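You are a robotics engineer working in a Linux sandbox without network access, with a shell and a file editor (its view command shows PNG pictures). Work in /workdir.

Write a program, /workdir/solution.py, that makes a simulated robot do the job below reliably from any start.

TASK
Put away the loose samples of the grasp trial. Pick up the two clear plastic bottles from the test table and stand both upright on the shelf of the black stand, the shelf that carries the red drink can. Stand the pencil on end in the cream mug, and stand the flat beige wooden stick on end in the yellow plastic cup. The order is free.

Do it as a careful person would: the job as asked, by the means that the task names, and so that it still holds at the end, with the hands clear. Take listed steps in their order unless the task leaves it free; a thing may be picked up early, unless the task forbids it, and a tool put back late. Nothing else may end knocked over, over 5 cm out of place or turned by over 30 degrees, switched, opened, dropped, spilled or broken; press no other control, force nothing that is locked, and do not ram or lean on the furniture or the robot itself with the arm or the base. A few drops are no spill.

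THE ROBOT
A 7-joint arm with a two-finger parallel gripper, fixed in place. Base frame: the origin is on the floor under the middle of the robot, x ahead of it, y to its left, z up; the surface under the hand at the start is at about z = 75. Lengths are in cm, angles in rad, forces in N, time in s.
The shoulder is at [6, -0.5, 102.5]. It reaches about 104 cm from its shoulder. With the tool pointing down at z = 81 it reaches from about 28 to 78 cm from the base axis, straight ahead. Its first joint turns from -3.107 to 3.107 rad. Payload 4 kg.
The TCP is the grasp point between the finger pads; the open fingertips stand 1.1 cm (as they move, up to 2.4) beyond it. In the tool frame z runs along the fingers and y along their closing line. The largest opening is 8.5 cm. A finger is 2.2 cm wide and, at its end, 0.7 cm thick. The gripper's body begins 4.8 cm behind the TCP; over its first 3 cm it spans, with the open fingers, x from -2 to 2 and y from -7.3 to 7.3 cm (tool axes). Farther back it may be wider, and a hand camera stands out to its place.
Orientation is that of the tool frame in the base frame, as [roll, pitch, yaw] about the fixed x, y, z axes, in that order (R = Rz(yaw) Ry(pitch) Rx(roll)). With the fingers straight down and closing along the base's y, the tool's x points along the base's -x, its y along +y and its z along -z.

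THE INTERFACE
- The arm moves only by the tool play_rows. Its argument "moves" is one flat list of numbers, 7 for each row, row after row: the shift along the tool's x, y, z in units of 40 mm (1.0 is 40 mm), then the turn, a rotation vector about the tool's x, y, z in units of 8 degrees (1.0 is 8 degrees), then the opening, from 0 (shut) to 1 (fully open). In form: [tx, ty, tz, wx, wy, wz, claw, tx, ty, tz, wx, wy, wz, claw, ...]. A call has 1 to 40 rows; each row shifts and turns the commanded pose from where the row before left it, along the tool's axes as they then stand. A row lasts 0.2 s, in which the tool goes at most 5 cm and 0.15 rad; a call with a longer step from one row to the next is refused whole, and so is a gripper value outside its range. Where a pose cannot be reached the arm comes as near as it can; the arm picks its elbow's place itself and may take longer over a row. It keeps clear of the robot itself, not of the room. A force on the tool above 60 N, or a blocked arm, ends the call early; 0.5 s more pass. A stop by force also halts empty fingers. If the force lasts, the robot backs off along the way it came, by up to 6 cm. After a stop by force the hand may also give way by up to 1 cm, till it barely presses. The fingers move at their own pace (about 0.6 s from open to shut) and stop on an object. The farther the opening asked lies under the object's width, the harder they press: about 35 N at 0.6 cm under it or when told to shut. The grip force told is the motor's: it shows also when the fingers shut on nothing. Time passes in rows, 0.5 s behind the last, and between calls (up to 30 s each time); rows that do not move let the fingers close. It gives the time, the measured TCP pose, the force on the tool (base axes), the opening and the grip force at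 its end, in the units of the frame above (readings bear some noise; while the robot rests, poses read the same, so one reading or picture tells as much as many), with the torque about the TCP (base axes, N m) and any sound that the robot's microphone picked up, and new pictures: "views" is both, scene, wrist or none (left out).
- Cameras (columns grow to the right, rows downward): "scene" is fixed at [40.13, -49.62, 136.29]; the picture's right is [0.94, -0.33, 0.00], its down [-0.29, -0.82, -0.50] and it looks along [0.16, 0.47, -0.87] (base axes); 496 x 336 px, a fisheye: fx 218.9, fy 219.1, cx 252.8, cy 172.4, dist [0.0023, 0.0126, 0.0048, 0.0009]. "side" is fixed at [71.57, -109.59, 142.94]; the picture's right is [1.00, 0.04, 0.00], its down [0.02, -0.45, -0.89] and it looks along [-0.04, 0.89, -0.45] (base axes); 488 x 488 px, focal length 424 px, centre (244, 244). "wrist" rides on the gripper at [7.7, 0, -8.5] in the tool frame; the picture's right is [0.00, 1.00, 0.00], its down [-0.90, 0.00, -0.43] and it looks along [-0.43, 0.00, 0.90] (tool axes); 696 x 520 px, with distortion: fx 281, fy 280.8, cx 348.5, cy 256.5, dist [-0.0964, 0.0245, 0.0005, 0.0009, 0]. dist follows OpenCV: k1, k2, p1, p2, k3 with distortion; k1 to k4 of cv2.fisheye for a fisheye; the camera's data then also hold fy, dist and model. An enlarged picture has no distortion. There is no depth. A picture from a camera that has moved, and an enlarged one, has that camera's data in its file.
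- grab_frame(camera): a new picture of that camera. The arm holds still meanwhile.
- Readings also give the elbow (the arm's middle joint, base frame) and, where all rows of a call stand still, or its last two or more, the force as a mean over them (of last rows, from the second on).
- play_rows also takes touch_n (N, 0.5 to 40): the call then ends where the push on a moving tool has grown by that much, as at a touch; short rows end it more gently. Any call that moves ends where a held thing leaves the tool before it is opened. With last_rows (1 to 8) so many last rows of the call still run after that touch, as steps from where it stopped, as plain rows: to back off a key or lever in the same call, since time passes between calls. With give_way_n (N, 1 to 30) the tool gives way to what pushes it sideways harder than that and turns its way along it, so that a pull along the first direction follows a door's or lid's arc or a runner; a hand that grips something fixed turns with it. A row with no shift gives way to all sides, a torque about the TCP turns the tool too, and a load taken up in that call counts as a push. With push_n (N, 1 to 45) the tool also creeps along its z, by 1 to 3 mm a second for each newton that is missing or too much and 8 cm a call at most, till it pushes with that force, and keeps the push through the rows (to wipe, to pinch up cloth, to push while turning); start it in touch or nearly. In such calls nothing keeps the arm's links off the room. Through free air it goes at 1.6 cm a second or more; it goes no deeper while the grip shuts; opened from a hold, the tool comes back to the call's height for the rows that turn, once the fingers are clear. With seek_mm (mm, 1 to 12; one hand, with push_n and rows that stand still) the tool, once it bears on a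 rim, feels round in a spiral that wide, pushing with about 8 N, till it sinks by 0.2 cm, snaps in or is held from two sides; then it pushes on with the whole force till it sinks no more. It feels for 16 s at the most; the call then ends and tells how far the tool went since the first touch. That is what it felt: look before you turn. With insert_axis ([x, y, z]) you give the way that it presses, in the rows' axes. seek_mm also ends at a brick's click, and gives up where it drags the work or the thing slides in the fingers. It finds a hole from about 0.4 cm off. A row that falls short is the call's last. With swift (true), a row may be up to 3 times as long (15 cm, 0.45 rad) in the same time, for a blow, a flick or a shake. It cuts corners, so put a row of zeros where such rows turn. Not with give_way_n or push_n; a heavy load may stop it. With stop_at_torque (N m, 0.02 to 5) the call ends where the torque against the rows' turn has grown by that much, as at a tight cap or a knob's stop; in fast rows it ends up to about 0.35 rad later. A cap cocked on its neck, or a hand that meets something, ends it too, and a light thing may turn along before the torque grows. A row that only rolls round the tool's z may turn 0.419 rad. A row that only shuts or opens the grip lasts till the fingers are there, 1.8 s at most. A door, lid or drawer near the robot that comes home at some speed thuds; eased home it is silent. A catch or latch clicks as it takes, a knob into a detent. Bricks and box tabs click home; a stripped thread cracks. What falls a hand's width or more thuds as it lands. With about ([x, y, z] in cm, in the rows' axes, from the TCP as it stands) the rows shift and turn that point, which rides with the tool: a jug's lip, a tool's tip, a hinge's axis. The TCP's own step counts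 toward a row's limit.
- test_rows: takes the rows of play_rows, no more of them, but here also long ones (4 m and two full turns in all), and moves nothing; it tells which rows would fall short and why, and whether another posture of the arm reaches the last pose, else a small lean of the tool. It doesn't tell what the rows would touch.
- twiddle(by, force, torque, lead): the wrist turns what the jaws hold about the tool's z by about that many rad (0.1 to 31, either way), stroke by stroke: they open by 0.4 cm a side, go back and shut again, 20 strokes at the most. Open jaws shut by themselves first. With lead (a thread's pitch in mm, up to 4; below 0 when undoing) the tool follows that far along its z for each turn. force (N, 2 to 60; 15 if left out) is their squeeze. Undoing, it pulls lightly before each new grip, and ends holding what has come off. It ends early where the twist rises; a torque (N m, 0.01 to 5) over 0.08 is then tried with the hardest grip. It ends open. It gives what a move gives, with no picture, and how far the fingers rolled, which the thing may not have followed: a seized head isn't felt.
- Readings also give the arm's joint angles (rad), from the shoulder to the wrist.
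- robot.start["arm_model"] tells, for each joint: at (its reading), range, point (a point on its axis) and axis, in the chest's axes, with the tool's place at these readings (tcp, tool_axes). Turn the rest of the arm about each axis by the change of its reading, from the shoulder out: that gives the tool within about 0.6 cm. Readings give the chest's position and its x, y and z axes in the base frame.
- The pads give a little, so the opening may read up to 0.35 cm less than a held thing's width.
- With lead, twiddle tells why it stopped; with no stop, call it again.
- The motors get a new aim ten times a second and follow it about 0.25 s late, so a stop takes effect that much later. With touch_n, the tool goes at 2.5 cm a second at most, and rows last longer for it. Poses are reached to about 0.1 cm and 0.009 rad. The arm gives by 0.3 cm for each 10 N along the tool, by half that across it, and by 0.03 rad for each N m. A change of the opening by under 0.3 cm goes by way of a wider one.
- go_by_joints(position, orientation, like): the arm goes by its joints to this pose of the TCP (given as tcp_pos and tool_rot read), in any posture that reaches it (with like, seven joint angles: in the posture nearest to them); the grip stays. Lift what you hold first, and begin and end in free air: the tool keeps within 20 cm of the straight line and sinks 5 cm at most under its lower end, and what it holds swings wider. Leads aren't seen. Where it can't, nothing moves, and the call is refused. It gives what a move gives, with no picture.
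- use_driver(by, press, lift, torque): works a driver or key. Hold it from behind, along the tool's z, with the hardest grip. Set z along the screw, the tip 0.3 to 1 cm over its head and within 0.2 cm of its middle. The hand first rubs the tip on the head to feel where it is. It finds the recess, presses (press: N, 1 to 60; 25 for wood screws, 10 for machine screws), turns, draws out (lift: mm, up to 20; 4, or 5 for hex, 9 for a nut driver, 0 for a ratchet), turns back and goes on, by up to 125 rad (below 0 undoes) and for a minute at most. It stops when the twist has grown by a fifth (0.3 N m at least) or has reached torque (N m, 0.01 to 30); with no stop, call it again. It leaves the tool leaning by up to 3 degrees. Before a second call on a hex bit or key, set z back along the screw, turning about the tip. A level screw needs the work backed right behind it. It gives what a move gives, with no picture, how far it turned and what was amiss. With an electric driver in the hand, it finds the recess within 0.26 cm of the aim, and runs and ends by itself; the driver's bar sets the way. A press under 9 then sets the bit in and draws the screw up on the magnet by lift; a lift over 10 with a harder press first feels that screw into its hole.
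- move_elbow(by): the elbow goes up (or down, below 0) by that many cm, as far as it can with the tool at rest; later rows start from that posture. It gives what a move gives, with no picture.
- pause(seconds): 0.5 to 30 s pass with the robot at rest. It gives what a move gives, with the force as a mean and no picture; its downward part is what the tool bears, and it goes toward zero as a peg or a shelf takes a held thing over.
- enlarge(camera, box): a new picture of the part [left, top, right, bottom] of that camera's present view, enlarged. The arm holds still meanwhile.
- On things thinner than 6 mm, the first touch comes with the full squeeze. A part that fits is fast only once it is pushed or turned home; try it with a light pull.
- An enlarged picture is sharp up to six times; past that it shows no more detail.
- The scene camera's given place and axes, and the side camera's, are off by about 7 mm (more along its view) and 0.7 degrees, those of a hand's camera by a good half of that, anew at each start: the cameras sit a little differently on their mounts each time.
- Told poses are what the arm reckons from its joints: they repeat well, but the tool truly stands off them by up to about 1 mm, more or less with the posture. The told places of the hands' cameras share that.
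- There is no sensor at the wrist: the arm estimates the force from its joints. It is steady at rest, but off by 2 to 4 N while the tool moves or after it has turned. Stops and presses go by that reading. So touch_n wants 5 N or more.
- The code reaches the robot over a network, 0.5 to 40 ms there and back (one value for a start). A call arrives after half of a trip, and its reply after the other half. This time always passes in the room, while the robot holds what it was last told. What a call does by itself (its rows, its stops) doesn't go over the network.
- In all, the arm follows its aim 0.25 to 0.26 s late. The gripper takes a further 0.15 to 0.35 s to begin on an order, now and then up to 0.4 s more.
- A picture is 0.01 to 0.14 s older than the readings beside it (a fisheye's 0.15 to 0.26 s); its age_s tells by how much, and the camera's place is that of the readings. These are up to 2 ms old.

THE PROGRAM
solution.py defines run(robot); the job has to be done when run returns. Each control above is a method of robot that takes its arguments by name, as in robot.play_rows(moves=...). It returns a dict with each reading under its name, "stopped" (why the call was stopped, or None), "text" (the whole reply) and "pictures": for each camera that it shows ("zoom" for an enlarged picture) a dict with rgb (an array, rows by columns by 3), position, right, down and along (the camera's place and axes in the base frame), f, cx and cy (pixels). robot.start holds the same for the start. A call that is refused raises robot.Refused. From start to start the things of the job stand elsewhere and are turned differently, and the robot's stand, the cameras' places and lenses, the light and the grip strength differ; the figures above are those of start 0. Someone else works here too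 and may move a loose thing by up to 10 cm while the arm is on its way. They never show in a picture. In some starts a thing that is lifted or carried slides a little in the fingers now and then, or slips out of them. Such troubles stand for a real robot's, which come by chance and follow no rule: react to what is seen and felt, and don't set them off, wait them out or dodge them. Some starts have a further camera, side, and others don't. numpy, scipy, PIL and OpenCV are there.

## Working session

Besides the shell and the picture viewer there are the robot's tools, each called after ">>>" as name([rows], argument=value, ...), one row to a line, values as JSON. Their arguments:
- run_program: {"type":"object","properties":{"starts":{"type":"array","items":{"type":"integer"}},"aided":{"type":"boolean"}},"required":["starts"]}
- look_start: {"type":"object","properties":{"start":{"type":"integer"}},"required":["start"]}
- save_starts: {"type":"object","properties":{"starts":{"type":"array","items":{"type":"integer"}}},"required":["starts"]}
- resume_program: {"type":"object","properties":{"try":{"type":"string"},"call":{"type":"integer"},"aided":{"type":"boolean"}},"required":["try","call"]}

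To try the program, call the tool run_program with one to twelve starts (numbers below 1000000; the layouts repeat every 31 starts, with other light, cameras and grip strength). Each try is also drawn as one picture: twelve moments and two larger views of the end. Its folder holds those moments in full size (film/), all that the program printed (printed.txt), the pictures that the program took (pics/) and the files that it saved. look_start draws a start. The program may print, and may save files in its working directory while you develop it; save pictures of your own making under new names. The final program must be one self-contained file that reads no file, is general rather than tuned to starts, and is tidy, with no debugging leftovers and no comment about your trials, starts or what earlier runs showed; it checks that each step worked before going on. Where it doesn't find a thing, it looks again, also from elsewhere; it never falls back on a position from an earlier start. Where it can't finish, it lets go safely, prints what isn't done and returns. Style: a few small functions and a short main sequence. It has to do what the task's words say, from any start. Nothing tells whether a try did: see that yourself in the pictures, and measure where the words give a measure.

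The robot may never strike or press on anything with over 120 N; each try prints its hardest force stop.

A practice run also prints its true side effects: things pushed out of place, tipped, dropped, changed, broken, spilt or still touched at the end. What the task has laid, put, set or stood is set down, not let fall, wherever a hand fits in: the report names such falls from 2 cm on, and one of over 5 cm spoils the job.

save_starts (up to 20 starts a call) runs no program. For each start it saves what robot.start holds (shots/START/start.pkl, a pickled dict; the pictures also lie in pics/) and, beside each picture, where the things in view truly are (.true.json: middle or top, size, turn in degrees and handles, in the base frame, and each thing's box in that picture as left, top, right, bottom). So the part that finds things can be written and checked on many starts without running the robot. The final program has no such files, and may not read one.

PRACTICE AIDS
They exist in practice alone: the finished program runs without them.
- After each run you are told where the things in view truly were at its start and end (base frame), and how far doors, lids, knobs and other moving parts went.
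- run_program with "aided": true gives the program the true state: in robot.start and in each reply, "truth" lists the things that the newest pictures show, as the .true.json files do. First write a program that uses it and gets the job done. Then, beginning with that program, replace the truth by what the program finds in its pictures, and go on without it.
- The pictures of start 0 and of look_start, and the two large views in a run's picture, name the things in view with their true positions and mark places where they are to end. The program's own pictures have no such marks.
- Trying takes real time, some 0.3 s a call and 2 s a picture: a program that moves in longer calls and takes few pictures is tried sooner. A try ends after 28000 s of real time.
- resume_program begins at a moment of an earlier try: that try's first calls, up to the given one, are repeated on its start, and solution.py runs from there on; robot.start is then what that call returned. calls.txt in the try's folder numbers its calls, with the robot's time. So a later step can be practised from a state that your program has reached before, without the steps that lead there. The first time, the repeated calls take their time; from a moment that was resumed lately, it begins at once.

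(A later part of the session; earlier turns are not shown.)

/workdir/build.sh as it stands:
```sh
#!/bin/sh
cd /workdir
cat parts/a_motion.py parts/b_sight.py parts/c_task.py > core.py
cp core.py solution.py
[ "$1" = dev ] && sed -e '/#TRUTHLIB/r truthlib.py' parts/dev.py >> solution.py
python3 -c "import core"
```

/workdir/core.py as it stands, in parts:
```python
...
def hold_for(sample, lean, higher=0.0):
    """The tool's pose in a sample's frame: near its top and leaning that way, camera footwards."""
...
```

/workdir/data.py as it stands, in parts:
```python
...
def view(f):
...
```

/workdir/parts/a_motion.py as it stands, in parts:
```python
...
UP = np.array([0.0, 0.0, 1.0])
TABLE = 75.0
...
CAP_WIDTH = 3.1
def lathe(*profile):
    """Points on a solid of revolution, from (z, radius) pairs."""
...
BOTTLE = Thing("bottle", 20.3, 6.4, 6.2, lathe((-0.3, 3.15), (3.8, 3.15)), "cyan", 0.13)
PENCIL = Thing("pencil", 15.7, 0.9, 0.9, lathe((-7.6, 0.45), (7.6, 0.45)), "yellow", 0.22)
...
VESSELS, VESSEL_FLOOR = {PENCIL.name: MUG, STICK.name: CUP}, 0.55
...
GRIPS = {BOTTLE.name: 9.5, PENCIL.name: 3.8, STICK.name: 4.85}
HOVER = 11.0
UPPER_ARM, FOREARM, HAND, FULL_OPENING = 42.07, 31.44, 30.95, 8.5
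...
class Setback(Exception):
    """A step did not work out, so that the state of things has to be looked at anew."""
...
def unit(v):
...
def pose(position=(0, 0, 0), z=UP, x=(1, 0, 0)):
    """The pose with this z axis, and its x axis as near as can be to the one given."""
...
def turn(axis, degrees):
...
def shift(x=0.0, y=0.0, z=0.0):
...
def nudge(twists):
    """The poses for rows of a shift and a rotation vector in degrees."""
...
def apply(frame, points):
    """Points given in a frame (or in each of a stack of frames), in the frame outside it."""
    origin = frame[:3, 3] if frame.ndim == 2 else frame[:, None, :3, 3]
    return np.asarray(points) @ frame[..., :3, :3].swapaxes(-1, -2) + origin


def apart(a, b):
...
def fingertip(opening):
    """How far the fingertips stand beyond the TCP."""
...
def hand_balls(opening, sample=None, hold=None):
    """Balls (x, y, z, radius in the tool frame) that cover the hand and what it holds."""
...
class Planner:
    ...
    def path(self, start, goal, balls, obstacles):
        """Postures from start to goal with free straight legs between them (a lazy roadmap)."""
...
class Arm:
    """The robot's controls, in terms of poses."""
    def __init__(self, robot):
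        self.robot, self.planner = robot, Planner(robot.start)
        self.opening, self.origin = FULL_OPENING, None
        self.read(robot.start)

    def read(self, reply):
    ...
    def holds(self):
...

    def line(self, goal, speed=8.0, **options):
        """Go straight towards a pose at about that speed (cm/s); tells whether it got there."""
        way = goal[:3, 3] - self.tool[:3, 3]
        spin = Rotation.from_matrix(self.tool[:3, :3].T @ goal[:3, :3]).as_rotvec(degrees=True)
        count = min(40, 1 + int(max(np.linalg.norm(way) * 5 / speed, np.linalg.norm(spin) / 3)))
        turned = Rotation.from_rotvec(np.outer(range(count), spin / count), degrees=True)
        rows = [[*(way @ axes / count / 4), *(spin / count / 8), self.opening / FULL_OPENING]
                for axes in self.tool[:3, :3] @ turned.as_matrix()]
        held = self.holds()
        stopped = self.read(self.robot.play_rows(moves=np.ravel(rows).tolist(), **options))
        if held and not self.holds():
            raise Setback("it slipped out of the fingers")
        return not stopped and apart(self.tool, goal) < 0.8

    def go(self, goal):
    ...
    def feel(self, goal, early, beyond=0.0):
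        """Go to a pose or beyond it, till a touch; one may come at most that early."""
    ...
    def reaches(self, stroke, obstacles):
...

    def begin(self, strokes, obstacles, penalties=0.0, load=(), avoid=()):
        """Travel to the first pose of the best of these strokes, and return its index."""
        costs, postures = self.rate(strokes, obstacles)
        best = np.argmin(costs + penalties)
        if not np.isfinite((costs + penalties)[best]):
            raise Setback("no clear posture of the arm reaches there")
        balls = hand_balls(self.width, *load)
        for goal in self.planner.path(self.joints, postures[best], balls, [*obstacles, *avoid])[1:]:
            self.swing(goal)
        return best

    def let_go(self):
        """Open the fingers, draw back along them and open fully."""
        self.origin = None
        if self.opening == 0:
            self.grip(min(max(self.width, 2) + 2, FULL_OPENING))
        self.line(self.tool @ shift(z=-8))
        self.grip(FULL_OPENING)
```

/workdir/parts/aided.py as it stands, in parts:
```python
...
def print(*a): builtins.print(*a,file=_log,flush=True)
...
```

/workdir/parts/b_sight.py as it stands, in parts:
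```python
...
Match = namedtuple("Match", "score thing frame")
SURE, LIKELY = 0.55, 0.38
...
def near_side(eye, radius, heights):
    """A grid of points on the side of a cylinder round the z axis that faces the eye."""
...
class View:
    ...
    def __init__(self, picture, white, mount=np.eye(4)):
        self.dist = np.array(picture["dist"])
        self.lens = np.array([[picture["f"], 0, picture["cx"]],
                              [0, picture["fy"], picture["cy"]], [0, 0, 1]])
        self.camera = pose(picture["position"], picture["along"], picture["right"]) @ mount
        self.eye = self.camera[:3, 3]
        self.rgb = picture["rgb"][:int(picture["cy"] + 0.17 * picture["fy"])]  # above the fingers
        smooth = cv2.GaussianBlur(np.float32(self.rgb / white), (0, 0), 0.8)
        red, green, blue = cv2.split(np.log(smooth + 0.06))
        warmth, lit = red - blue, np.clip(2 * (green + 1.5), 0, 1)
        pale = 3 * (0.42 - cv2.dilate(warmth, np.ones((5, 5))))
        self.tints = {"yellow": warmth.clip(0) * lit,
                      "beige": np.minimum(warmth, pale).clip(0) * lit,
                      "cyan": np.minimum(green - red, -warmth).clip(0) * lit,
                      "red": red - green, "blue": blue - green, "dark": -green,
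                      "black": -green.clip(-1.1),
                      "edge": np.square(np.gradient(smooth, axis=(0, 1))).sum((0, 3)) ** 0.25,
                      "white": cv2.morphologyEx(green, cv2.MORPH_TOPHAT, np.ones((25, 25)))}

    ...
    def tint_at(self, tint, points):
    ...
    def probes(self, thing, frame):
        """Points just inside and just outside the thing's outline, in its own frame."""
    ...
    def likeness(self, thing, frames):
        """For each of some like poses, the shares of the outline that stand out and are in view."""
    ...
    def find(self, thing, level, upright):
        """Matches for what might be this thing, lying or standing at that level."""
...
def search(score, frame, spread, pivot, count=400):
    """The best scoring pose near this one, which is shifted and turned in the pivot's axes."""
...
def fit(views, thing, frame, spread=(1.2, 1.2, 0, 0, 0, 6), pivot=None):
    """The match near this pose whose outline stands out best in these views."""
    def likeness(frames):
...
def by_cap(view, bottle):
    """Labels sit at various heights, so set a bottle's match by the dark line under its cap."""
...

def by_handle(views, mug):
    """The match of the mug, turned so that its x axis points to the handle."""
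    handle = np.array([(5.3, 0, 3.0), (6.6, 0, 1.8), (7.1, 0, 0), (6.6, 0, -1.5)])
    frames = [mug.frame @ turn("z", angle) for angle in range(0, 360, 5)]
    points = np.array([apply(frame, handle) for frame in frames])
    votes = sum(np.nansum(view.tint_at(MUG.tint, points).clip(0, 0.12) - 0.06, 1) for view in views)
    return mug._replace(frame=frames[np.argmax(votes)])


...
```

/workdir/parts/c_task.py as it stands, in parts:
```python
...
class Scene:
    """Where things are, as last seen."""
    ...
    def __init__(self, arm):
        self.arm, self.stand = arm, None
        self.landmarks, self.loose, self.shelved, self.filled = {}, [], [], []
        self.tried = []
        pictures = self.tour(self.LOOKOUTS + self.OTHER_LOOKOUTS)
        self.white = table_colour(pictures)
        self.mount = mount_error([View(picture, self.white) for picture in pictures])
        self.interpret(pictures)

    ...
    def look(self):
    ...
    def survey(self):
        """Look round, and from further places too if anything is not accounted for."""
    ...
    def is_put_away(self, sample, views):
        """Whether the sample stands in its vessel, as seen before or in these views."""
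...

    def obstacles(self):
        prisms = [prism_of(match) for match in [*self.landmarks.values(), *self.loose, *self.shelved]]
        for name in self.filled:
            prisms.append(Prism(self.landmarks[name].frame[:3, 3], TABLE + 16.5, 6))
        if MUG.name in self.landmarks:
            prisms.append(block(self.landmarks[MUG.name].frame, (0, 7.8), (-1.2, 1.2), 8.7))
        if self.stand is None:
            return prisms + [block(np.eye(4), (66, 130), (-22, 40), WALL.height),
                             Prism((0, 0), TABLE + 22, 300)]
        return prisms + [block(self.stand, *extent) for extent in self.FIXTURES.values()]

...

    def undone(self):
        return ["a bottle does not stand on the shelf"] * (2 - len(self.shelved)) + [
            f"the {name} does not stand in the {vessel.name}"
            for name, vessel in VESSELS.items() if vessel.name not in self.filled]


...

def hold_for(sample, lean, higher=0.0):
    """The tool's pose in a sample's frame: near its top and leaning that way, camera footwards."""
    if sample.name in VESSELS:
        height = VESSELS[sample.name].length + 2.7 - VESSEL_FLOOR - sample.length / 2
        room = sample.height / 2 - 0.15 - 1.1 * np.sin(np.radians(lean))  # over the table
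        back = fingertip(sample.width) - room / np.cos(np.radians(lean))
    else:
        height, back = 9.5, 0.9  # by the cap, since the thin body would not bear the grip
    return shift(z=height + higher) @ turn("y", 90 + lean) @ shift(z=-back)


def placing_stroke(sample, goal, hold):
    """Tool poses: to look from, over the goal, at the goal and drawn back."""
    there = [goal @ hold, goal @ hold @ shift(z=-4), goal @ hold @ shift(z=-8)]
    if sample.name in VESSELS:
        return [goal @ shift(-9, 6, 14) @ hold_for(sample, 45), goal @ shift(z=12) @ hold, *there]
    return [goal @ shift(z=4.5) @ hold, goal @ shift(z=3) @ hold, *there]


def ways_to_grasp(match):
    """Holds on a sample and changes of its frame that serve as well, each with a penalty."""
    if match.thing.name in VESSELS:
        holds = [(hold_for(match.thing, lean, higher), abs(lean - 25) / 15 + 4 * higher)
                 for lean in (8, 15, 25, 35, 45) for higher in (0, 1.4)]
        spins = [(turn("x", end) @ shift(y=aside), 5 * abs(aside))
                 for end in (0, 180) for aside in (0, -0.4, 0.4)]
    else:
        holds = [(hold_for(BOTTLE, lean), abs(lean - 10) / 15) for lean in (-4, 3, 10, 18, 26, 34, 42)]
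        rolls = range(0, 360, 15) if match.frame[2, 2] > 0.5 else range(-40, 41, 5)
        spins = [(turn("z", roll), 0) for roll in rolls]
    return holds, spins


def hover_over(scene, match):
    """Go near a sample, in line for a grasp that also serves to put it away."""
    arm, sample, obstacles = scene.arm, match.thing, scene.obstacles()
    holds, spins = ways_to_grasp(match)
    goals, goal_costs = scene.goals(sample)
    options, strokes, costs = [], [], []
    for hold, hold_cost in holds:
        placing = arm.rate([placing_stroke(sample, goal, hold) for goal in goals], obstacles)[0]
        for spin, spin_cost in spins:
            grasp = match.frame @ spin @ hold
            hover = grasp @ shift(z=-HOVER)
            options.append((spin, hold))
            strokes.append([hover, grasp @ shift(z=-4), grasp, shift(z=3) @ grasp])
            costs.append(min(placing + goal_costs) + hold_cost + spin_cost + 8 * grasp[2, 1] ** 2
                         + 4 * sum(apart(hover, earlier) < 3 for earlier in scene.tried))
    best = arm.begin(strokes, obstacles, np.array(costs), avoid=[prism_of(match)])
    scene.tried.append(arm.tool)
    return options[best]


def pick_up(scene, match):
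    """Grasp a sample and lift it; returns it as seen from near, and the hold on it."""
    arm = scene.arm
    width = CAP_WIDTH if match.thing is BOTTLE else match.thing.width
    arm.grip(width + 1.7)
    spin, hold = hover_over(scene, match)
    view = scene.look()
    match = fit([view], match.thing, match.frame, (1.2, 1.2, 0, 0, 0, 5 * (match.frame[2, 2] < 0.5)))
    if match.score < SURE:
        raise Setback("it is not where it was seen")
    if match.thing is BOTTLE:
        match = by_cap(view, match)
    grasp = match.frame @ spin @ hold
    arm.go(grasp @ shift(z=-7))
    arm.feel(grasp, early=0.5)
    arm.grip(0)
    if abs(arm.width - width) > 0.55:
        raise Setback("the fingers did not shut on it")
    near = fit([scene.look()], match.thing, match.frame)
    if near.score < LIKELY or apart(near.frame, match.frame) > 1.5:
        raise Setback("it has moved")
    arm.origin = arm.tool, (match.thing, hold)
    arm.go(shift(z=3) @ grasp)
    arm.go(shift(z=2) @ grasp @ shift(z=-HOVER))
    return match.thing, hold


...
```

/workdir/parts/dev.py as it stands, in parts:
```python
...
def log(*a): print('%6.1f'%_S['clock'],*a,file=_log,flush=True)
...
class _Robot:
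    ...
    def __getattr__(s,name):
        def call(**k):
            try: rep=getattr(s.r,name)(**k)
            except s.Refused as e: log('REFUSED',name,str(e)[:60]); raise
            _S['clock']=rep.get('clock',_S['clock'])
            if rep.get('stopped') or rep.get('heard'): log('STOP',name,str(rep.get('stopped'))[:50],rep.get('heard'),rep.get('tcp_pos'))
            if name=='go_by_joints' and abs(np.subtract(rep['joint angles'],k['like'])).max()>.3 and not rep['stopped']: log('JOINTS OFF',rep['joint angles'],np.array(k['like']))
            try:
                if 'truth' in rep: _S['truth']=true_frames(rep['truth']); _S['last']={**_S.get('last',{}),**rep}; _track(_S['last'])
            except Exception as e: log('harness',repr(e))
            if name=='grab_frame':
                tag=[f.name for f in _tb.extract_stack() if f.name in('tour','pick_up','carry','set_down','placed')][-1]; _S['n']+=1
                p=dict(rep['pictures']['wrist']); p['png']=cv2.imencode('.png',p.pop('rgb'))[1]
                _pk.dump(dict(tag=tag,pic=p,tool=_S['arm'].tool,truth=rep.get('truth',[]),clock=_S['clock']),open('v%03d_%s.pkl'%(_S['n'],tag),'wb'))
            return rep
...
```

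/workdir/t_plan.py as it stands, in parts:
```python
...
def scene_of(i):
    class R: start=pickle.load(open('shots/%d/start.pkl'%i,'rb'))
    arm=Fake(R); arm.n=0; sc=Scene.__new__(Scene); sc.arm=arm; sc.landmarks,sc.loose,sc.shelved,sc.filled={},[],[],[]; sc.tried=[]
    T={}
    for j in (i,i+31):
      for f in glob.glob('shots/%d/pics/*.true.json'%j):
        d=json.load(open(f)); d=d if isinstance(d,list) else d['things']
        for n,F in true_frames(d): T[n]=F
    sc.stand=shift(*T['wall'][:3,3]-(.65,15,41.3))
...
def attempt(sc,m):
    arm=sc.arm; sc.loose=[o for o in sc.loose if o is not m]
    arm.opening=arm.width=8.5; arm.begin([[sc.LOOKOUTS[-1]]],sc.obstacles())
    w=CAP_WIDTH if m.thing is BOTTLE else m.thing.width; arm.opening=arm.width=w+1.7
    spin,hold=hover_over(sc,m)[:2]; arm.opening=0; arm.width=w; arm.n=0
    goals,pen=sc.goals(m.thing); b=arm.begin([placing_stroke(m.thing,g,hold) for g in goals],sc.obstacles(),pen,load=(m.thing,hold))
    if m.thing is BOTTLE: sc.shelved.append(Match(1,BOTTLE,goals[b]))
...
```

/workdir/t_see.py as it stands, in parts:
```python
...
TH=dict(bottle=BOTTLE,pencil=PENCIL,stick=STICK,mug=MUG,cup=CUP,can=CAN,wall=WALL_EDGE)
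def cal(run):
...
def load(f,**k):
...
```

```bash
cd /workdir && cat > t4.py <<'E'
from t_see import *
def by_label(view,frame,before,match):
    hs=match.thing.shape[:,2]
    skin=near_side(apply(np.linalg.inv(match.frame),before.eye),3.15,np.linspace(hs.min()-.3,hs.max()+.3,40))[1:-1].reshape(-1,3)
    def pattern(view,frames):
        c=np.array([view.tint_at(t,apply(frames,skin)) for t in sys.argv[1].split(',')])
        c=np.ma.masked_invalid(c)
        return unit((c-c.mean(2,keepdims=True)).filled(1e-6))
    known=pattern(before,match.frame[None])
    score=lambda frames:(pattern(view,frames)*known).sum(2).mean(0)
    for count,scale in (3000,1),(400,.4),(400,.15):
        c=apply(frame,skin.mean(0))
        frame=search(score,frame,np.array([1,.1,2.5,.5,15,.5])*scale,pose(c,c-view.eye,frame[:3,2]),count)
    return frame,score(frame[None])[0]
R={}
for n,a,b,F,Gt in pickle.load(open('pairs.pkl','rb')):
    if n!='bottle': continue
    A=load(a); T0=A.v['tool']; th=TH[n]
    loc=np.linalg.inv(T0)@F; z=loc[:3,2]*(1,0,1); z*=-np.sign(z[0]); lean=np.degrees(np.arcsin(-z[2])); N=np.linalg.inv(hold_for(th,lean)); o=[]
    m=fit([A],th,T0@N); d0=np.linalg.inv(T0@N)@m.frame
    m=Match(1,th._replace(shape=th.shape+UP*d0[2,3]),T0@N)
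    B=load(b); T1=B.v['tool']
    for k in 0,1:
      g=shift(z=GRIPS[n]); P=g@nudge(np.array([.8,0,.3,0,-18,0])*k*(.5 if abs(apply(np.linalg.inv(T1@N),Gt[:3,3])[0])>1 else 1))@np.linalg.inv(g)
      t=time.time(); M,k=by_label(B,T1@N@P,A,m); t=time.time()-t
      d=np.linalg.inv(T1@N)@M; e=apply(np.linalg.inv(M),Gt[:3,3])-apply(np.linalg.inv(T0@N),F[:3,3]); o.append('%4.1f/%4.1f %.2f'%(np.degrees(d[0,2]),e[0],k))
    R.setdefault(n,[]).append(' '.join(o))
for n in R: print(n,' |'.join(R[n]))
print(t)
E
python3 t4.py red,blue > o0.txt & python3 t4.py cyan,blue >o1.txt; wait; cat o0.txt o1.txt
```

```text
bottle  0.3/-0.1 0.95  0.2/-0.1 0.94 |-0.8/-0.1 0.91 -1.2/-0.1 0.91 | 0.2/ 0.1 0.89  1.3/ 0.1 0.88 |-0.6/ 0.0 0.94 -0.4/ 0.0 0.94 | 0.6/-0.0 0.90 -0.0/ 0.0 0.90 | 0.6/ 0.1 0.91  0.0/ 0.1 0.91 |-1.2/ 0.0 0.96 -1.0/-0.0 0.96 |-14.8/-0.1 0.84 -15.3/-0.1 0.85 |-0.1/ 0.1 0.95 -0.3/ 0.1 0.94 |-0.8/-0.1 0.86  0.4/-0.1 0.87 | 0.9/-0.1 0.87  0.8/-0.1 0.87 |-0.2/ 0.0 0.90  0.4/-0.0 0.84 |-0.1/ 0.1 0.93 -0.5/ 0.1 0.93 |-0.9/ 0.1 0.92  0.1/ 0.1 0.92 | 0.5/ 0.0 0.91  1.4/ 0.1 0.91 |-0.4/-0.1 0.92 -0.4/-0.1 0.92 | 0.4/-0.0 0.87  0.4/-0.0 0.89 | 0.1/ 0.0 0.89  0.1/ 0.0 0.89 | 0.4/-0.1 0.92  0.2/-0.1 0.92 |-24.2/-0.1 0.72 -26.5/-0.1 0.71 | 0.8/-0.1 0.88  1.1/-0.1 0.86 |-0.2/ 0.1 0.90  1.2/ 0.1 0.89 |-0.2/-0.0 0.93 -0.5/-0.0 0.93 |-8.9/ 0.3 0.72 -9.1/ 0.3 0.72 |-15.4/ 0.1 0.78 -14.7/ 0.1 0.79 | 0.5/ 0.1 0.96  0.4/ 0.1 0.96 |-0.4/ 0.1 0.95 -0.3/ 0.1 0.95 | 0.3/ 0.1 0.94  0.9/ 0.2 0.93 |-0.3/ 0.0 0.94 -0.8/ 0.0 0.94 | 0.3/ 0.0 0.94  0.8/ 0.0 0.93
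0.36249470710754395
bottle  0.1/-0.1 0.94  0.2/-0.1 0.94 |-0.9/-0.1 0.93 -1.7/-0.1 0.93 | 0.6/ 0.1 0.89  1.5/ 0.1 0.88 |-0.6/ 0.0 0.94 -1.1/ 0.0 0.94 | 0.4/-0.0 0.90 -0.1/ 0.0 0.90 | 0.0/ 0.1 0.93 -0.3/ 0.1 0.93 |-1.6/ 0.0 0.95 -1.0/ 0.0 0.94 |-14.1/-0.1 0.86 -14.4/-0.1 0.87 | 0.5/ 0.1 0.95  0.3/ 0.1 0.94 |-0.8/-0.1 0.89 -0.4/-0.1 0.89 | 0.9/-0.1 0.86  0.5/-0.1 0.86 |-0.2/ 0.0 0.89  0.1/-0.0 0.84 |-0.8/ 0.1 0.94  0.1/ 0.1 0.94 |-1.0/ 0.1 0.93 -1.0/ 0.1 0.93 | 0.7/ 0.1 0.94  0.5/ 0.0 0.94 |-0.6/-0.1 0.91 -0.2/-0.1 0.91 | 0.3/-0.0 0.92  0.0/-0.0 0.91 |-0.1/ 0.0 0.88  0.4/ 0.0 0.88 |-0.0/-0.1 0.96  0.4/-0.1 0.93 |-23.9/-0.1 0.71 -24.9/-0.1 0.71 | 0.6/-0.2 0.86  1.5/-0.1 0.84 |-0.1/ 0.1 0.89  1.5/ 0.1 0.88 |-0.3/ 0.0 0.94  0.8/ 0.0 0.92 |-9.0/ 0.3 0.72 -8.9/ 0.3 0.72 |-15.1/ 0.1 0.79 -13.8/ 0.1 0.79 | 0.5/ 0.1 0.97  0.4/ 0.1 0.97 |-0.7/ 0.1 0.94 -0.3/ 0.1 0.94 | 0.3/ 0.1 0.95 -0.2/ 0.1 0.95 |-0.9/ 0.0 0.93 -0.7/-0.0 0.93 |-0.2/ 0.0 0.95  0.3/ 0.0 0.93
0.4048492908477783
```

```bash
cd /workdir && sed -i 's/hs.min()-.3,hs.max()+.3,40/hs.min()+float(sys.argv[2]),hs.max()-float(sys.argv[3]),40/; s/for k in 0,1:/for k in 1,:/; s|%4.1f/%4.1f %.2f.%(np.degrees(d\[0,2\]),e\[0\],k)|%4.1f %.2f'"'"'%(np.degrees(d[0,2]),k)|' t4.py; (python3 t4.py red,blue .1 .1; python3 t4.py red,blue .2 .35 )> o0.txt & (python3 t4.py red,blue .1 .22; python3 t4.py red,blue,dark .1 .22) >o1.txt; wait; cat o0.txt o1.txt
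```

```text
bottle -0.3 0.92 |-1.7 0.92 | 1.2 0.84 |-1.8 0.94 | 0.4 0.87 |-0.2 0.91 |-0.7 0.95 |-16.2 0.85 |-0.5 0.94 |-1.2 0.78 |-1.3 0.82 | 2.3 0.85 |-0.2 0.94 |-1.0 0.90 | 0.8 0.90 |-0.5 0.89 |-0.3 0.88 |-0.5 0.86 | 1.2 0.91 |-20.7 0.69 | 0.4 0.87 |-0.6 0.85 |-1.1 0.92 |-8.0 0.71 |-15.1 0.77 |-0.3 0.96 |-0.3 0.93 |-0.8 0.94 |-0.8 0.91 | 1.4 0.94
0.3605201244354248
bottle  0.2 0.93 |-2.3 0.89 | 0.4 0.88 |-0.2 0.90 | 1.7 0.89 |-1.5 0.89 |-0.9 0.96 |-10.7 0.84 |-1.3 0.95 |-2.1 0.78 |-2.2 0.72 |-2.0 0.86 |-0.6 0.93 |-1.2 0.91 | 1.0 0.87 |-0.5 0.90 | 0.6 0.83 |-0.6 0.86 |-0.5 0.93 |-18.7 0.71 | 0.6 0.84 |-3.1 0.88 |-0.9 0.91 |-11.9 0.73 |-9.4 0.73 |-1.1 0.96 | 0.1 0.93 |-0.6 0.92 |-0.9 0.90 | 0.2 0.91
0.3984079360961914
bottle -0.3 0.93 |-0.9 0.90 | 0.8 0.84 |-1.2 0.93 |-0.5 0.88 |-1.5 0.91 |-1.4 0.94 |-16.3 0.86 |-0.9 0.95 |-0.3 0.79 |-0.7 0.78 | 0.5 0.86 |-0.6 0.93 |-1.8 0.90 | 1.5 0.90 |-0.6 0.88 |-0.1 0.86 | 0.6 0.86 | 1.0 0.90 |-19.0 0.70 | 1.3 0.85 |-1.5 0.86 | 0.8 0.92 |-9.6 0.72 |-9.3 0.80 |-0.2 0.96 |-0.8 0.93 | 0.4 0.93 |-2.6 0.91 |-0.3 0.92
0.33823442459106445
bottle  0.0 0.86 | 2.2 0.77 | 0.9 0.81 |-0.8 0.84 | 0.4 0.80 |-0.5 0.81 |-1.3 0.89 |-12.8 0.76 |-0.1 0.83 |-0.0 0.65 | 5.1 0.53 | 1.4 0.70 |-0.3 0.85 |-1.4 0.78 | 0.7 0.79 |-0.3 0.74 |-0.7 0.60 | 1.1 0.68 | 2.0 0.72 |-18.9 0.65 |-3.4 0.49 |-1.1 0.80 | 0.2 0.84 |-8.5 0.64 |-8.8 0.68 | 0.0 0.90 |-1.2 0.88 |-0.2 0.86 |-1.1 0.86 | 0.7 0.80
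0.5597467422485352
```

```bash
cd /workdir && python3 - <<'E'
s=open('t4.py').read()
s=s.replace('''    return frame,score''','''        frame=search(score,frame,(0,0,0,0,0,8*scale),frame,50)
    return frame,score''').replace("(3000,1),(400,.4),(400,.15)","(3000,1),(600,.5),(400,.25),(400,.15)")
s=s.replace("'%4.1f %.2f'%(np.degrees(d[0,2]),k)","'%4.1f r%.0f %.2f'%(np.degrees(d[0,2]),np.degrees(d[1,0]),k)")
open('t4.py','w').write(s)
E
(python3 t4.py red,blue .1 .1)> o0.txt & (python3 t4.py red,blue -.2 0) >o1.txt; wait; cat o0.txt o1.txt
```

```text
bottle -0.2 r-0 0.93 |-1.0 r-0 0.92 | 1.2 r2 0.84 |-1.5 r0 0.94 | 0.4 r0 0.87 |-0.8 r0 0.91 |-0.9 r1 0.94 |-15.5 r-7 0.89 | 0.7 r3 0.94 |-1.3 r1 0.79 |-1.5 r-0 0.82 | 2.1 r1 0.85 |-0.6 r-1 0.94 |-0.6 r-1 0.91 |-0.4 r-2 0.93 |-0.5 r-1 0.89 | 0.1 r0 0.88 |-0.7 r0 0.86 | 0.5 r-3 0.93 |-21.7 r2 0.71 | 0.8 r-0 0.86 | 0.0 r2 0.85 |-0.9 r1 0.93 |-5.1 r-6 0.73 |-13.9 r-14 0.85 |-0.3 r0 0.96 |-0.2 r0 0.93 |-0.9 r0 0.94 |-0.7 r-0 0.91 | 0.8 r-0 0.94
0.5755102634429932
bottle -0.3 r0 0.93 |-0.3 r-1 0.91 | 0.0 r-0 0.86 |-0.3 r0 0.93 | 0.0 r0 0.87 |-0.1 r-0 0.91 |-1.6 r3 0.94 |-16.1 r-8 0.88 | 0.8 r1 0.94 | 0.0 r-0 0.84 | 0.7 r-1 0.84 | 0.3 r-0 0.87 |-0.6 r0 0.91 |-1.0 r-1 0.91 | 0.7 r-2 0.92 |-0.2 r-1 0.91 |-0.2 r0 0.88 | 0.2 r-0 0.87 |-0.3 r-2 0.94 |-24.9 r2 0.68 | 3.5 r9 0.81 | 0.2 r1 0.87 | 0.4 r-0 0.93 |-4.9 r-6 0.68 |-11.5 r-14 0.84 |-0.0 r0 0.96 |-0.6 r0 0.93 | 1.0 r-0 0.93 |-0.8 r0 0.91 | 1.1 r-1 0.93
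0.5931496620178223
```

```bash
cd /workdir && cp t4.py t4_photo.py && cat > t4.py <<'E'
from t_see import *
lam,rad,half=map(float,sys.argv[1:4])
def in_hand(view,sample,frame):
    def score(frames):
        rim=apply(frames,view.probes(sample,frames[0]).mean((0,1)))
        return view.likeness(sample,frames)[0]+lam*np.nan_to_num(view.tint_at('edge',rim)).mean(1)
    for count,scale in (3000,1),(600,.5),(400,.25),(400,.12):
        c=apply(frame,sample.shape.mean(0))
        frame=search(score,frame,np.array([1,.15,2.2,.5,13,.7])*scale,pose(c,c-view.eye,frame[:3,2]),count)
    return frame,np.divide(*view.likeness(sample,frame[None]))[0]
R={}
for n,a,b,F,Gt in pickle.load(open('pairs.pkl','rb')):
    if n=='pencil': continue
    A=load(a); T0=A.v['tool']; th=TH[n]
    loc=np.linalg.inv(T0)@F; z=loc[:3,2]*(1,0,1); z*=-np.sign(z[0]); lean=np.degrees(np.arcsin(-z[2])); N=np.linalg.inv(hold_for(th,lean)); o=[]
    m=fit([A],th,T0@N); d0=np.linalg.inv(T0@N)@m.frame
    if n=='bottle': th=th._replace(shape=lathe((1.75-half,rad),(1.75+half,rad))+UP*d0[2,3])
    for B in A,load(b):
      T1=B.v['tool']
      g=shift(z=GRIPS[n]); P=g@nudge(np.array([-.8,0,.3,0,12,0])*(0 if abs(apply(np.linalg.inv(T1@N),Gt[:3,3])[0])>1 else 1))@np.linalg.inv(g)
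      t=time.time(); M,k=in_hand(B,th,T1@N@P); t=time.time()-t
      d=np.linalg.inv(T1@N)@M; o.append('%.0f'%(np.degrees(d[0,2])))
    R.setdefault(n,[]).append(' '.join(o)+' %.1f %.2f'%(apply(np.linalg.inv(M),Gt[:3,3])[0],k))
for n in R: print(n,' |'.join(R[n]))
print(t)
E
(python3 t4.py 3 3.15 2.05)> o0.txt & (python3 t4.py 6 3.2 2.02) >o1.txt; wait; cat o0.txt o1.txt
```

```text
bottle 2 -2 0.4 0.81 |1 1 0.2 0.95 |6 -2 0.6 0.76 |1 -0 0.4 0.93 |-2 -2 -0.5 0.83 |0 0 0.1 0.94 |-4 0 -0.2 0.94 |1 -17 0.3 0.80 |1 0 0.2 0.99 |4 -5 0.2 0.82 |-0 1 0.0 0.97 |0 0 0.3 0.85 |-1 -1 0.2 0.93 |1 -1 -0.7 0.89 |-1 -1 -0.2 0.94 |2 -0 -0.4 0.95 |0 3 0.1 0.96 |-28 -5 0.2 0.76 |-0 2 0.1 0.93 |-4 -11 -0.9 0.83 |1 -1 -0.1 0.91 |-28 1 -0.5 0.84 |1 0 0.1 0.93 |0 -8 -0.4 0.88 |-1 -18 0.2 0.79 |-0 -0 0.0 0.95 |-2 -2 -0.3 0.95 |-0 -0 0.1 0.96 |-3 -1 -0.7 0.94 |0 0 0.1 0.95
stick -6 -10 -0.0 0.98 |-3 -4 -0.2 0.99 |-2 -10 -0.1 0.99 |-6 -5 -0.3 0.99 |-5 -0 -0.1 1.00 |-5 -11 0.0 0.97 |-3 -19 -0.2 0.88 |-1 -2 -0.2 0.95 |-2 -17 -0.5 0.86 |-12 -15 0.2 0.89 |-5 -17 0.1 0.96 |-5 -5 -0.1 0.99 |-3 -14 0.0 0.95
0.32851529121398926
bottle -0 -3 0.2 0.83 |1 1 0.3 0.95 |4 -1 0.4 0.78 |1 -4 0.3 0.89 |-2 -1 -0.0 0.81 |2 1 0.1 0.94 |-3 0 0.3 0.95 |1 -15 0.2 0.80 |1 1 0.3 0.99 |-3 -4 0.0 0.82 |-0 0 -0.0 0.97 |1 -1 0.1 0.85 |-0 0 0.2 0.93 |0 2 -1.0 0.92 |0 3 -0.1 0.94 |0 0 -0.0 0.97 |0 1 0.1 0.96 |1 -2 0.1 0.78 |-0 4 0.2 0.92 |-4 -8 -0.8 0.82 |-1 29 1.1 0.31 |-29 -2 0.1 0.84 |1 3 0.1 0.93 |0 -10 -0.1 0.84 |0 -17 0.1 0.80 |1 0 0.0 0.94 |-2 0 -0.4 0.94 |1 1 0.2 0.95 |-4 -0 0.1 0.94 |1 1 0.2 0.95
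stick -6 -2 -0.1 0.99 |-3 -5 -0.1 0.99 |-2 -5 -0.1 1.00 |-6 -5 -0.4 0.99 |-5 -1 -0.1 1.00 |-3 -2 -0.1 1.00 |-2 -2 -0.2 0.99 |-1 -1 -0.2 0.93 |-2 -15 -0.3 0.90 |-12 -15 0.2 0.89 |-5 -14 0.0 0.99 |-2 -3 -0.1 0.99 |-3 -3 -0.2 0.95
0.3955073356628418
```

```bash
cd /workdir && cat > t4.py <<'E'
from t_see import *
lam,rad,ex,band=map(float,sys.argv[1:5])
def by_sides(view, sample, frame):
    low,high=sample.shape[:,2].min(),sample.shape[:,2].max()
    span, radius = ((low-ex,high+ex), rad) if sample.name == BOTTLE.name else ((-6, 3.3), 1.17)
    widths, tapers = np.meshgrid(np.linspace(0.55, 1.3, 120), np.linspace(-0.15, 0.15, 101))
    along = np.linspace(-1, 1, 40)
    ys = radius * (widths.reshape(-1, 1) + tapers.reshape(-1, 1) * along)
    sides = [np.stack(np.broadcast_arrays(0, y, np.linspace(*span, 40)), -1) for y in (ys, -ys)]
    scores, normals = [], []
    for lines in sides:
        inner, outer, edge = (view.tint_at(tint, apply(frame, lines * (1, scale, 1))) for tint, scale
                              in ((sample.tint, 0.92), (sample.tint, 1.08), ("edge", 1)))
        evidence = np.tanh((inner - outer) / sample.step) + lam * edge
        scores.append(np.nansum(evidence, 1).reshape(widths.shape))
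    eye = apply(np.linalg.inv(frame), view.eye)
    for lines, own, other in zip(sides, scores, scores[::-1]):
        line = lines[np.argmax(own + ndimage.maximum_filter(other, (int(band*np.ptp(span)/radius),int(200 / radius))))]
        normal = unit(np.cross(*(line[[0,-1]] - eye)))
        normals.append(normal * np.sign(normal[1] * line[0, 1]))
    top = np.linalg.solve([*normals, UP], [*(np.array(normals) @ eye - radius), sample.length / 2])
    axis = np.cross(*normals)
    return frame @ pose(top, axis / axis[2]) @ shift(z=-sample.length / 2)
R={}
for n,a,b,F,Gt in pickle.load(open('pairs.pkl','rb')):
    if n=='pencil': continue
    A=load(a); T0=A.v['tool']; th=TH[n]
    loc=np.linalg.inv(T0)@F; z=loc[:3,2]*(1,0,1); z*=-np.sign(z[0]); lean=np.degrees(np.arcsin(-z[2])); N=np.linalg.inv(hold_for(th,lean)); o=[]
    m=fit([A],th,T0@N); d0=np.linalg.inv(T0@N)@m.frame
    if n=='bottle': th=th._replace(shape=th.shape+UP*d0[2,3])
    for B in A,load(b):
      B.tints['edge']=np.linalg.norm(np.gradient(cv2.GaussianBlur(np.float32(B.rgb/cal(os.path.dirname(a))[0]),(0,0),.8), axis=1), axis=2) ** 0.5
      T1=B.v['tool']
      t=time.time(); M=by_sides(B,th,T1@N); t=time.time()-t
      d=np.linalg.inv(T1@N)@M; o.append('%.0f'%(np.degrees(d[0,2])))
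    R.setdefault(n,[]).append(' '.join(o)+' (%.0f) %.1f'%(np.degrees(np.arccos(abs(Gt[2,2])))*(n=='bottle'),apply(np.linalg.inv(M),Gt[:3,3])[0]))
for n in R: print(n,' |'.join(R[n]))
print(t)
E
(python3 t4.py 4.5 3.2 0 25)> o0.txt & (python3 t4.py 4.5 3.2 .6 25) >o1.txt; wait; cat o0.txt o1.txt
```

```text
bottle 0 0 (0) 0.2 |1 1 (0) 0.2 |0 0 (1) 0.5 |3 2 (1) 0.4 |-1 0 (0) -0.0 |1 2 (0) 0.1 |-1 1 (0) 0.3 |1 -20 (17) -0.2 |0 -2 (1) -0.0 |1 -0 (1) 0.1 |0 2 (0) -0.0 |0 0 (0) 0.1 |0 1 (0) 0.2 |-1 0 (0) -0.2 |0 1 (0) -0.2 |1 0 (1) -0.0 |-0 2 (0) 0.1 |1 0 (0) 0.2 |1 2 (2) 0.1 |0 -17 (17) -0.2 |-0 1 (1) -0.1 |-0 0 (1) 0.1 |2 2 (0) 0.2 |-0 -7 (5) 0.0 |1 -18 (18) -0.0 |1 3 (0) 0.0 |-1 -0 (0) 0.1 |0 1 (1) 0.2 |-1 1 (0) 0.1 |1 2 (0) 0.2
stick -2 -1 (0) -0.2 |-3 -2 (0) -0.1 |0 -6 (0) -0.1 |-1 -2 (0) -0.2 |-0 1 (0) -0.0 |-1 -1 (0) 0.0 |1 -3 (0) 0.0 |-2 -3 (0) -0.1 |1 -1 (0) -0.2 |-1 1 (0) 0.5 |1 -8 (0) 0.0 |-0 -3 (0) -0.0 |1 -2 (0) -0.1
0.2749900817871094
bottle 0 1 (0) 0.3 |1 4 (0) 0.3 |0 1 (1) 0.4 |3 3 (1) 0.5 |-0 0 (0) -0.1 |1 2 (0) 0.1 |0 1 (0) 0.3 |2 -16 (17) 0.1 |0 2 (1) 0.2 |1 -2 (1) 0.0 |-1 2 (0) -0.1 |-1 0 (0) 0.1 |-0 2 (0) 0.2 |-2 0 (0) -0.3 |1 1 (0) -0.2 |0 1 (1) -0.0 |-1 2 (0) 0.1 |0 0 (0) 0.1 |1 3 (2) 0.2 |1 -17 (17) -0.1 |-1 0 (1) -0.1 |-2 0 (1) 0.1 |1 4 (0) 0.1 |-0 -8 (5) -0.0 |1 -17 (18) -0.0 |2 3 (0) 0.0 |-2 0 (0) 0.1 |0 1 (1) 0.1 |-1 1 (0) 0.1 |2 2 (0) 0.1
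stick -2 -1 (0) -0.2 |-3 -2 (0) -0.1 |0 -6 (0) -0.1 |-1 -2 (0) -0.2 |-0 1 (0) -0.0 |-1 -1 (0) 0.0 |1 -3 (0) 0.0 |-2 -3 (0) -0.1 |1 -1 (0) -0.2 |-1 1 (0) 0.5 |1 -8 (0) 0.0 |-0 -3 (0) -0.0 |1 -2 (0) -0.1
0.27604150772094727
```

```bash
cd /workdir && cp parts/b_old.txt parts/b_sight.py && python3 - <<'E'
def sub(f,a,b):
    s=open(f).read(); assert s.count(a)==1,(f,a,s.count(a)); open(f,'w').write(s.replace(a,b))
A='parts/a_motion.py';B='parts/b_sight.py'; C='parts/c_task.py'
sub(A,'''    """Points given in a frame (or in each of a stack of frames), in the frame outside it."""
    origin = frame[:3, 3] if frame.ndim == 2 else frame[:, None, :3, 3]
    return np.asarray(points) @ frame[..., :3, :3].swapaxes(-1, -2) + origin''','''    return np.asarray(points) @ frame[:3, :3].T + frame[:3, 3]''')
sub(A,'''        self.opening, self.origin = FULL_OPENING, None
''','''        self.opening = FULL_OPENING
        self.sample = None  # what it has lifted
        self.hold = None  # the tool's pose in that sample's frame
        self.origin = None  # the tool's pose when it gripped that sample
''')
sub(A,'penalties=0.0, load=(), avoid=()','penalties=0.0, avoid=()')
sub(A,'hand_balls(self.width, *load)','hand_balls(self.width, self.sample, self.hold)')
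sub(A,'''        self.origin = None
        if self.opening == 0''','''        self.sample = None
        if self.opening == 0''')
sub(A,'''    def line(self''','''    def sample_frame(self):
        return self.tool @ np.linalg.inv(self.hold)

    def line(self''')
sub(B,'''                      "black": -green.clip(-1.1),
''','''                      "black": -green.clip(-1.1),
                      "edge": np.linalg.norm(np.gradient(smooth, axis=1), axis=2) ** 0.5,
''')
sub(B,'''def by_handle(''','''def by_sides(view, sample, frame):
    """A held sample's frame, set by the two straight and nearly mirrored sides of its outline."""
    span = np.clip(sample.shape[[0, -1], 2], -6.5, GRIPS[sample.name] - 1.8)
    radius = sample.shape[:, 1].max() + 0.06
    widths, tapers = np.meshgrid(np.linspace(0.55, 1.3, 120), np.linspace(-0.2, 0.2, 131))
    ys = radius * (widths.reshape(-1, 1) + tapers.reshape(-1, 1) * np.linspace(-1, 1, 40))
    sides = [np.stack(np.broadcast_arrays(0, y, np.linspace(*span, 40)), -1) for y in (ys, -ys)]
    eye, scores, normals = apply(np.linalg.inv(frame), view.eye), [], []
    for lines in sides:
        inner, outer = (view.tint_at(sample.tint, apply(frame, lines * (1, scale, 1)))
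                        for scale in (0.92, 1.08))
        edge = view.tint_at("edge", apply(frame, lines))
        evidence = np.tanh((inner - outer) / sample.step) + 4.5 * edge
        scores.append(np.nansum(evidence, 1).reshape(widths.shape))
    play = int(25 * np.ptp(span) / radius), int(200 / radius)
    for lines, own, other in zip(sides, scores, scores[::-1]):
        ends = lines[np.argmax(own + ndimage.maximum_filter(other, play)), [0, -1]]
        normal = unit(np.cross(*(ends - eye)))
        normals.append(normal * np.sign(normal[1] * ends[0, 1]))
    top = np.linalg.solve([*normals, UP], [*(np.dot(normals, eye) - radius), sample.length / 2])
    axis = np.cross(*normals)
    return frame @ pose(top, axis / axis[2]) @ shift(z=-sample.length / 2)


def by_foot(view, sample, frame):
    """A held thin sample's frame, turned in the fingers till its foot is where it is seen."""
    grip = GRIPS[sample.name]
    frames = [frame @ shift(z=grip) @ turn("y", angle) @ shift(z=-grip) for angle in range(-60, 16)]
    across = [(0, y * sample.width, -sample.length / 2 - 0.2) for y in (-1, -0.3, 0, 0.3, 1)]
    tint = view.tint_at(sample.tint, np.array([apply(frame, across) for frame in frames]))
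    covered = tint[:, 1:4].max(1) - tint[:, ::4].max(1) > 0.8 * sample.step
    return frames[np.argmax(np.cumsum(covered - 0.3))]


def by_handle(''')
sub(C,'''        self.tried = []
''','''        self.attempted, self.approaches = [], []
''')
sub(C,'''    def undone(self):''','''    def next_sample(self):
        """The loose sample least often attempted where it lies; None when none is worth a try."""
        counts = [sum(apart(match.frame, frame) < 2 for frame in self.attempted) for match in self.loose]
        if self.stand is None or min(counts, default=5) >= 5:
            return None
        match = self.loose.pop(np.argmin(counts))
        self.attempted.append(match.frame)
        return match

    def undone(self):''')
s=open(C).read()
s=s.replace('scene.tried','scene.approaches').replace('abs(lean - 25) / 15 + 4','abs(lean - 21) / 10 + 4')
a=s.index('def hold_for'); b=s.index('def ways_to_grasp')
s=s[:a]+'''def hold_for(sample, lean, higher=0.0):
    """The tool's pose in a sample's frame: near its top and leaning that way, camera footwards."""
    back = 0.9
    if sample.name in VESSELS:  # as deep in the fingers as the table allows
        room = sample.height / 2 - 1.1 * np.sin(np.radians(lean))
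        back = fingertip(sample.width) - room / np.cos(np.radians(lean))
    return shift(z=GRIPS[sample.name] + higher) @ turn("y", 90 + lean) @ shift(z=-back)


def placing_stroke(sample, goal, hold):
    """Tool poses: to look from, over the goal, at the goal and drawn back."""
    there = [goal @ hold, goal @ hold @ shift(z=-4), goal @ hold @ shift(z=-8)]
    if sample.name in VESSELS:
        return [goal @ shift(-9, 7, 14) @ hold_for(sample, 45), goal @ shift(z=12) @ hold, *there]
    return [goal @ shift(-7, 0, 8) @ hold, goal @ shift(z=3.5) @ hold, *there]


'''+s[b:]
a=s.index('def pick_up')
s=s[:a]+'''def check_hold(scene):
    """Take note if the held sample has slid in the fingers; returns the view that shows it."""
    arm, view = scene.arm, scene.look()
    expected, foot = arm.sample_frame(), shift(z=-arm.sample.length / 2)
    frame = (by_foot if arm.sample is PENCIL else by_sides)(view, arm.sample, expected)
    if not arm.holds() or fit([view], arm.sample, frame, (0, 0.2, 0.5, 0, 0, 0), frame).score < LIKELY:
        raise Setback("it does not sit well in the fingers")
    if apart(frame @ foot, expected @ foot) > 1:
        arm.hold = np.linalg.inv(frame) @ arm.tool
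    return view


def pick_up(scene, match):
    arm = scene.arm
    width = CAP_WIDTH if match.thing is BOTTLE else match.thing.width
    arm.grip(width + 1.7)
    spin, hold = hover_over(scene, match)
    view = scene.look()
    match = fit([view], match.thing, match.frame, (1.2, 1.2, 0, 0, 0, 5 * (match.frame[2, 2] < 0.5)))
    if match.score < SURE:
        raise Setback("it is not where it was seen")
    if match.thing is BOTTLE:
        match = by_cap(view, match)
    grasp = match.frame @ spin @ hold
    arm.go(grasp @ shift(z=-7))
    arm.feel(grasp, early=min(match.thing.height / 2, 0.7), beyond=0.2)
    arm.grip(0)
    if abs(arm.width - width) > 0.55:
        raise Setback("the fingers did not shut on it")
    near = fit([scene.look()], match.thing, match.frame)
    if near.score < LIKELY or apart(near.frame, match.frame) > 1.5:
        raise Setback("it has moved")
    arm.sample, arm.hold, arm.origin = match.thing, hold, arm.tool
    arm.go(shift(z=3) @ grasp)
    arm.go(shift(z=2) @ grasp @ shift(z=-HOVER))
    check_hold(scene)


def carry(scene):
    """Bring the held sample near its goal, and return the goal as it is seen from there."""
    arm, sample = scene.arm, scene.arm.sample
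    for _ in range(3):
        goals, penalties = scene.goals(sample)
        strokes = [placing_stroke(sample, goal, arm.hold) for goal in goals]
        best = arm.begin(strokes, scene.obstacles(), penalties)
        view = check_hold(scene)
        if sample.name in VESSELS:
            scene.relocate(VESSELS[sample.name], view)
        goal = scene.goals(sample)[0][best]
        stroke = placing_stroke(sample, goal, arm.hold)
        if apart(goal, goals[best]) < 2 and arm.reaches(stroke, scene.obstacles()):
            return goal
    raise Setback("things keep shifting")


def set_down(scene, goal):
    arm, sample = scene.arm, scene.arm.sample
    arm.go(placing_stroke(sample, goal, arm.hold)[1])
    check_hold(scene)
    arm.go(placing_stroke(sample, goal, arm.hold)[1])
    arm.feel(goal @ arm.hold, early=1.8, beyond=1.2)
    if sample.name in VESSELS:
        vessel = scene.landmarks[VESSELS[sample.name].name]
        seen = fit([scene.look()], vessel.thing, vessel.frame)
        if seen.score < LIKELY or apart(seen.frame, vessel.frame) > 2:
            raise Setback(f"it is not inside the {vessel.thing.name}")
    if sample is PENCIL:  # lean it towards the rim, so that it does not fall against it
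        foot = goal @ shift(z=-sample.length / 2)
        arm.go(foot @ turn("y", 13) @ np.linalg.inv(foot) @ arm.tool)
    scene.loose.append(Match(1.0, sample, arm.sample_frame()))
    arm.let_go()
    if sample.name in VESSELS and not scene.is_put_away(sample, [scene.look()]):
        raise Setback("it is not seen standing where it was put")


def recover(scene):
    """Free the hand, laying back what it has lifted."""
    arm = scene.arm
    if arm.sample and arm.holds():
        try:
            arm.line(shift(z=np.clip(TABLE + 25 - arm.tool[2, 3], 3, 12)) @ arm.tool)
            arm.begin([[arm.origin @ shift(z=-HOVER), arm.origin]], scene.obstacles())
            arm.go(shift(z=3) @ arm.origin)
            arm.feel(arm.origin, early=2.5)
        except Setback:
            if arm.holds():
                arm.line(shift(z=TABLE - arm.tool[2, 3]) @ arm.tool, touch_n=6)
    if arm.opening < FULL_OPENING:
        arm.let_go()


def run(robot):
    scene = Scene(Arm(robot))
    for match in itertools.islice(iter(scene.next_sample, None), 30):
        try:
            pick_up(scene, match)
            set_down(scene, carry(scene))
        except Setback as setback:
            print(f"Setback with the {match.thing.name}: {setback}.")
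            recover(scene)
        scene.survey()
    print("Not done: " + "; ".join(scene.undone()) if scene.undone() else "All samples are put away.")
'''
s=s.replace('''    def obstacles(self):''','''    def relocate(self, vessel, view):
        """Bring a vessel's place up to date from a near view."""
        frame = self.landmarks[vessel.name].frame
        seen = max([fit([view], vessel, frame), *view.find(vessel, TABLE, True)],
                   key=lambda match: match.score)
        if seen.score < SURE:
            raise Setback(f"the {vessel.name} is not where it was seen")
        self.landmarks[vessel.name] = seen._replace(frame=pose(seen.frame[:3, 3], UP, frame[:3, 0]))

    def obstacles(self):''')
open(C,'w').write(s)
sub('t_plan.py','sc.tried=[]','sc.approaches=[]')
sub('t_plan.py','arm.opening=arm.width=8.5;','arm.sample=None; arm.opening=arm.width=8.5;')
sub('t_plan.py','arm.n=0\n    goals','arm.n=0; arm.sample=m.thing; arm.hold=hold\n    goals')
sub('t_plan.py',',load=(m.thing,hold)','')
open('parts/dev.py','a').write('''_check=check_hold
def check_hold(scene):
    h=scene.arm.hold; v=_check(scene); d=h@np.linalg.inv(scene.arm.hold)
    if h is not scene.arm.hold: log('NEWHOLD',d[:3,3],np.degrees(d[:2,2]))
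    return v
''')
sub('parts/dev.py',"'set_down','placed')","'set_down','check_hold')")
E
./build.sh dev; (python3 t_plan.py 0 > o0.txt & python3 t_plan.py 1 > o1.txt; wait); cat o0.txt o1.txt | sed 's/ z[0-9.]* a0.0//g' | paste - - ; grep -v -E "stands_in|SURVEY" runs/013_start28/log.txt | awk '$1>330' | cut -c1-170
```

```text
0 ['b l10 n3', 'b l10 n3', 'p l25 n2', 's l25 n3'] 5s	2 ['b l18 n3', 'b l3 n3', 'p l35 z5.3 a0.4 n2', 's l25 n3'] 4s
4 ['b l10 n3', 'b l10 n3', 'p l25 n3', 's l25 n2'] 5s	6 ['b l10 n3', 'b l10 n3', 'p l8 z4.1 a-0.4 n2', 's l25 n2'] 5s
8 ['b l3 n2', 'b l10 n3', 'p l25 n2', 's l25 n2'] 5s	10 ['b l3 n3', 'b l10 n3', 'p l35 n3', 's l25 n2'] 4s
12 ['b l3 n2', 'b l10 n3', 'p l25 n3', 's l25 n4'] 5s	14 ['b l10 n3', 'b l10 n3', 'p l15 n2', 's l25 n2'] 5s
16 ['b l10 n3', 'b l10 n3', 'p l25 n3', 's l25 n2'] 5s	18 ['b l10 n3', 'b l10 n3', 'p l15 n2', 's l25 n3'] 5s
20 ['b l10 n3', 'b l10 n3', 'p l25 n2', 's l15 n3'] 5s	22 ['b l10 n3', 'b l10 n3', 'p l25 n2', 's l25 n3'] 5s
24 ['b l10 n3', 'b l10 n3', 'p l8 n2', 's l25 n3'] 5s	26 ['b l3 n2', 'b l10 n3', 'p l15 n2', 's l25 n4'] 5s
28 ['b l10 n3', 'b l10 n3', 'p l25 n2', 's l35 z7.4 a-0.4 n2'] 5s	30 ['b l18 n3', 'b l3 n3', 'p l25 n3', 's l25 n2'] 4s
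1 ['b l10 n3', 'b l10 n3', 'p l25 n2', 's l25 n3'] 5s	3 ['b l10 n3', 'b l10 n3', 'p l25 n3', 's l25 n3'] 5s
5 ['b l3 n2', 'b l10 n3', 'p l25 n2', 's l25 n3'] 5s	7 ['b l3 n2', 'b l10 n3', 'p l25 n3', 's l25 n3'] 5s
9 ['b l3 n2', 'b l10 n3', 'p l25 n3', 's l25 n2'] 5s	11 ['b l10 n3', 'b l10 n3', 'p l25 n2', 's l25 n3'] 5s
13 ['b l18 n3', 'b l3 n3', 'p l25 n2', 's l25 n2'] 4s	15 ['b l10 n3', 'b l10 n3', 'p l25 n2', 's l25 n3'] 5s
17 ['b l10 n3', 'b l10 n3', 'p l25 n3', 's l25 n3'] 5s	19 ['b l3 n3', 'b l10 n3', 'p l25 n2', 's l25 n3'] 4s
21 ['b l10 n3', 'b l10 n3', 'p l25 n2', 's l25 n3'] 5s	23 ['b l18 n3', 'b l3 n3', 'p l25 n3', 's l25 n2'] 4s
25 ['b l18 n3', 'b l3 n3', 'p l25 n2', 's l25 n2'] 4s	27 ['b l3 n2', 'b l10 n3', 'p l25 n3', 's l25 n3'] 5s
29 ['b l18 n3', 'b l3 n3', 'p l25 n2', 's l25 n2'] 4s	
 358.1 fit pick_up v42 stick 0.93 d [ 0.   -0.05  0.03] 0.6 err [0.07 0.16 0.  ] ang 0.3
 363.4 STOP play_rows stopped in row 2: the force on the tool changed by None [42.5, -30.2, 78.64]
 365.5 STOP play_rows stopped in row 3: the force on the tool changed by None [42.58, -30.31, 78.98]
 366.2 SETBACK something is in the way
 408.7 fit pick_up v48 stick 0.93 d [ 0.   -0.05 -0.05] 0.2 err [0.05 0.15 0.  ] ang 0.7
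 415.8 INHAND stick [3.29 0.01 5.81] 0
 415.8 shut 2.2 [ 42.65 -30.48  77.69] [ 0.09  0.7  -0.71]
 415.8 fit pick_up v49 stick 0.94 d [0.   0.3  0.29] 0.5 err [0.08 0.38 0.  ] ang 0.1
 425.8 fit carry v50 cup 0.93 d [-0.09  0.34  0.  ] 0.0 err [-0.21  0.11  0.  ] ang 0.0
 436.6 STOP play_rows stopped in row 17: the force on the tool changed b None [61.27, 8.38, 89.14]
 436.6 fit set_down v51 cup 0.89 d [0.18 0.13 0.  ] 0.0 err [-0.43  0.1   0.  ] ang 0.0
 462.6 cpu 90
```

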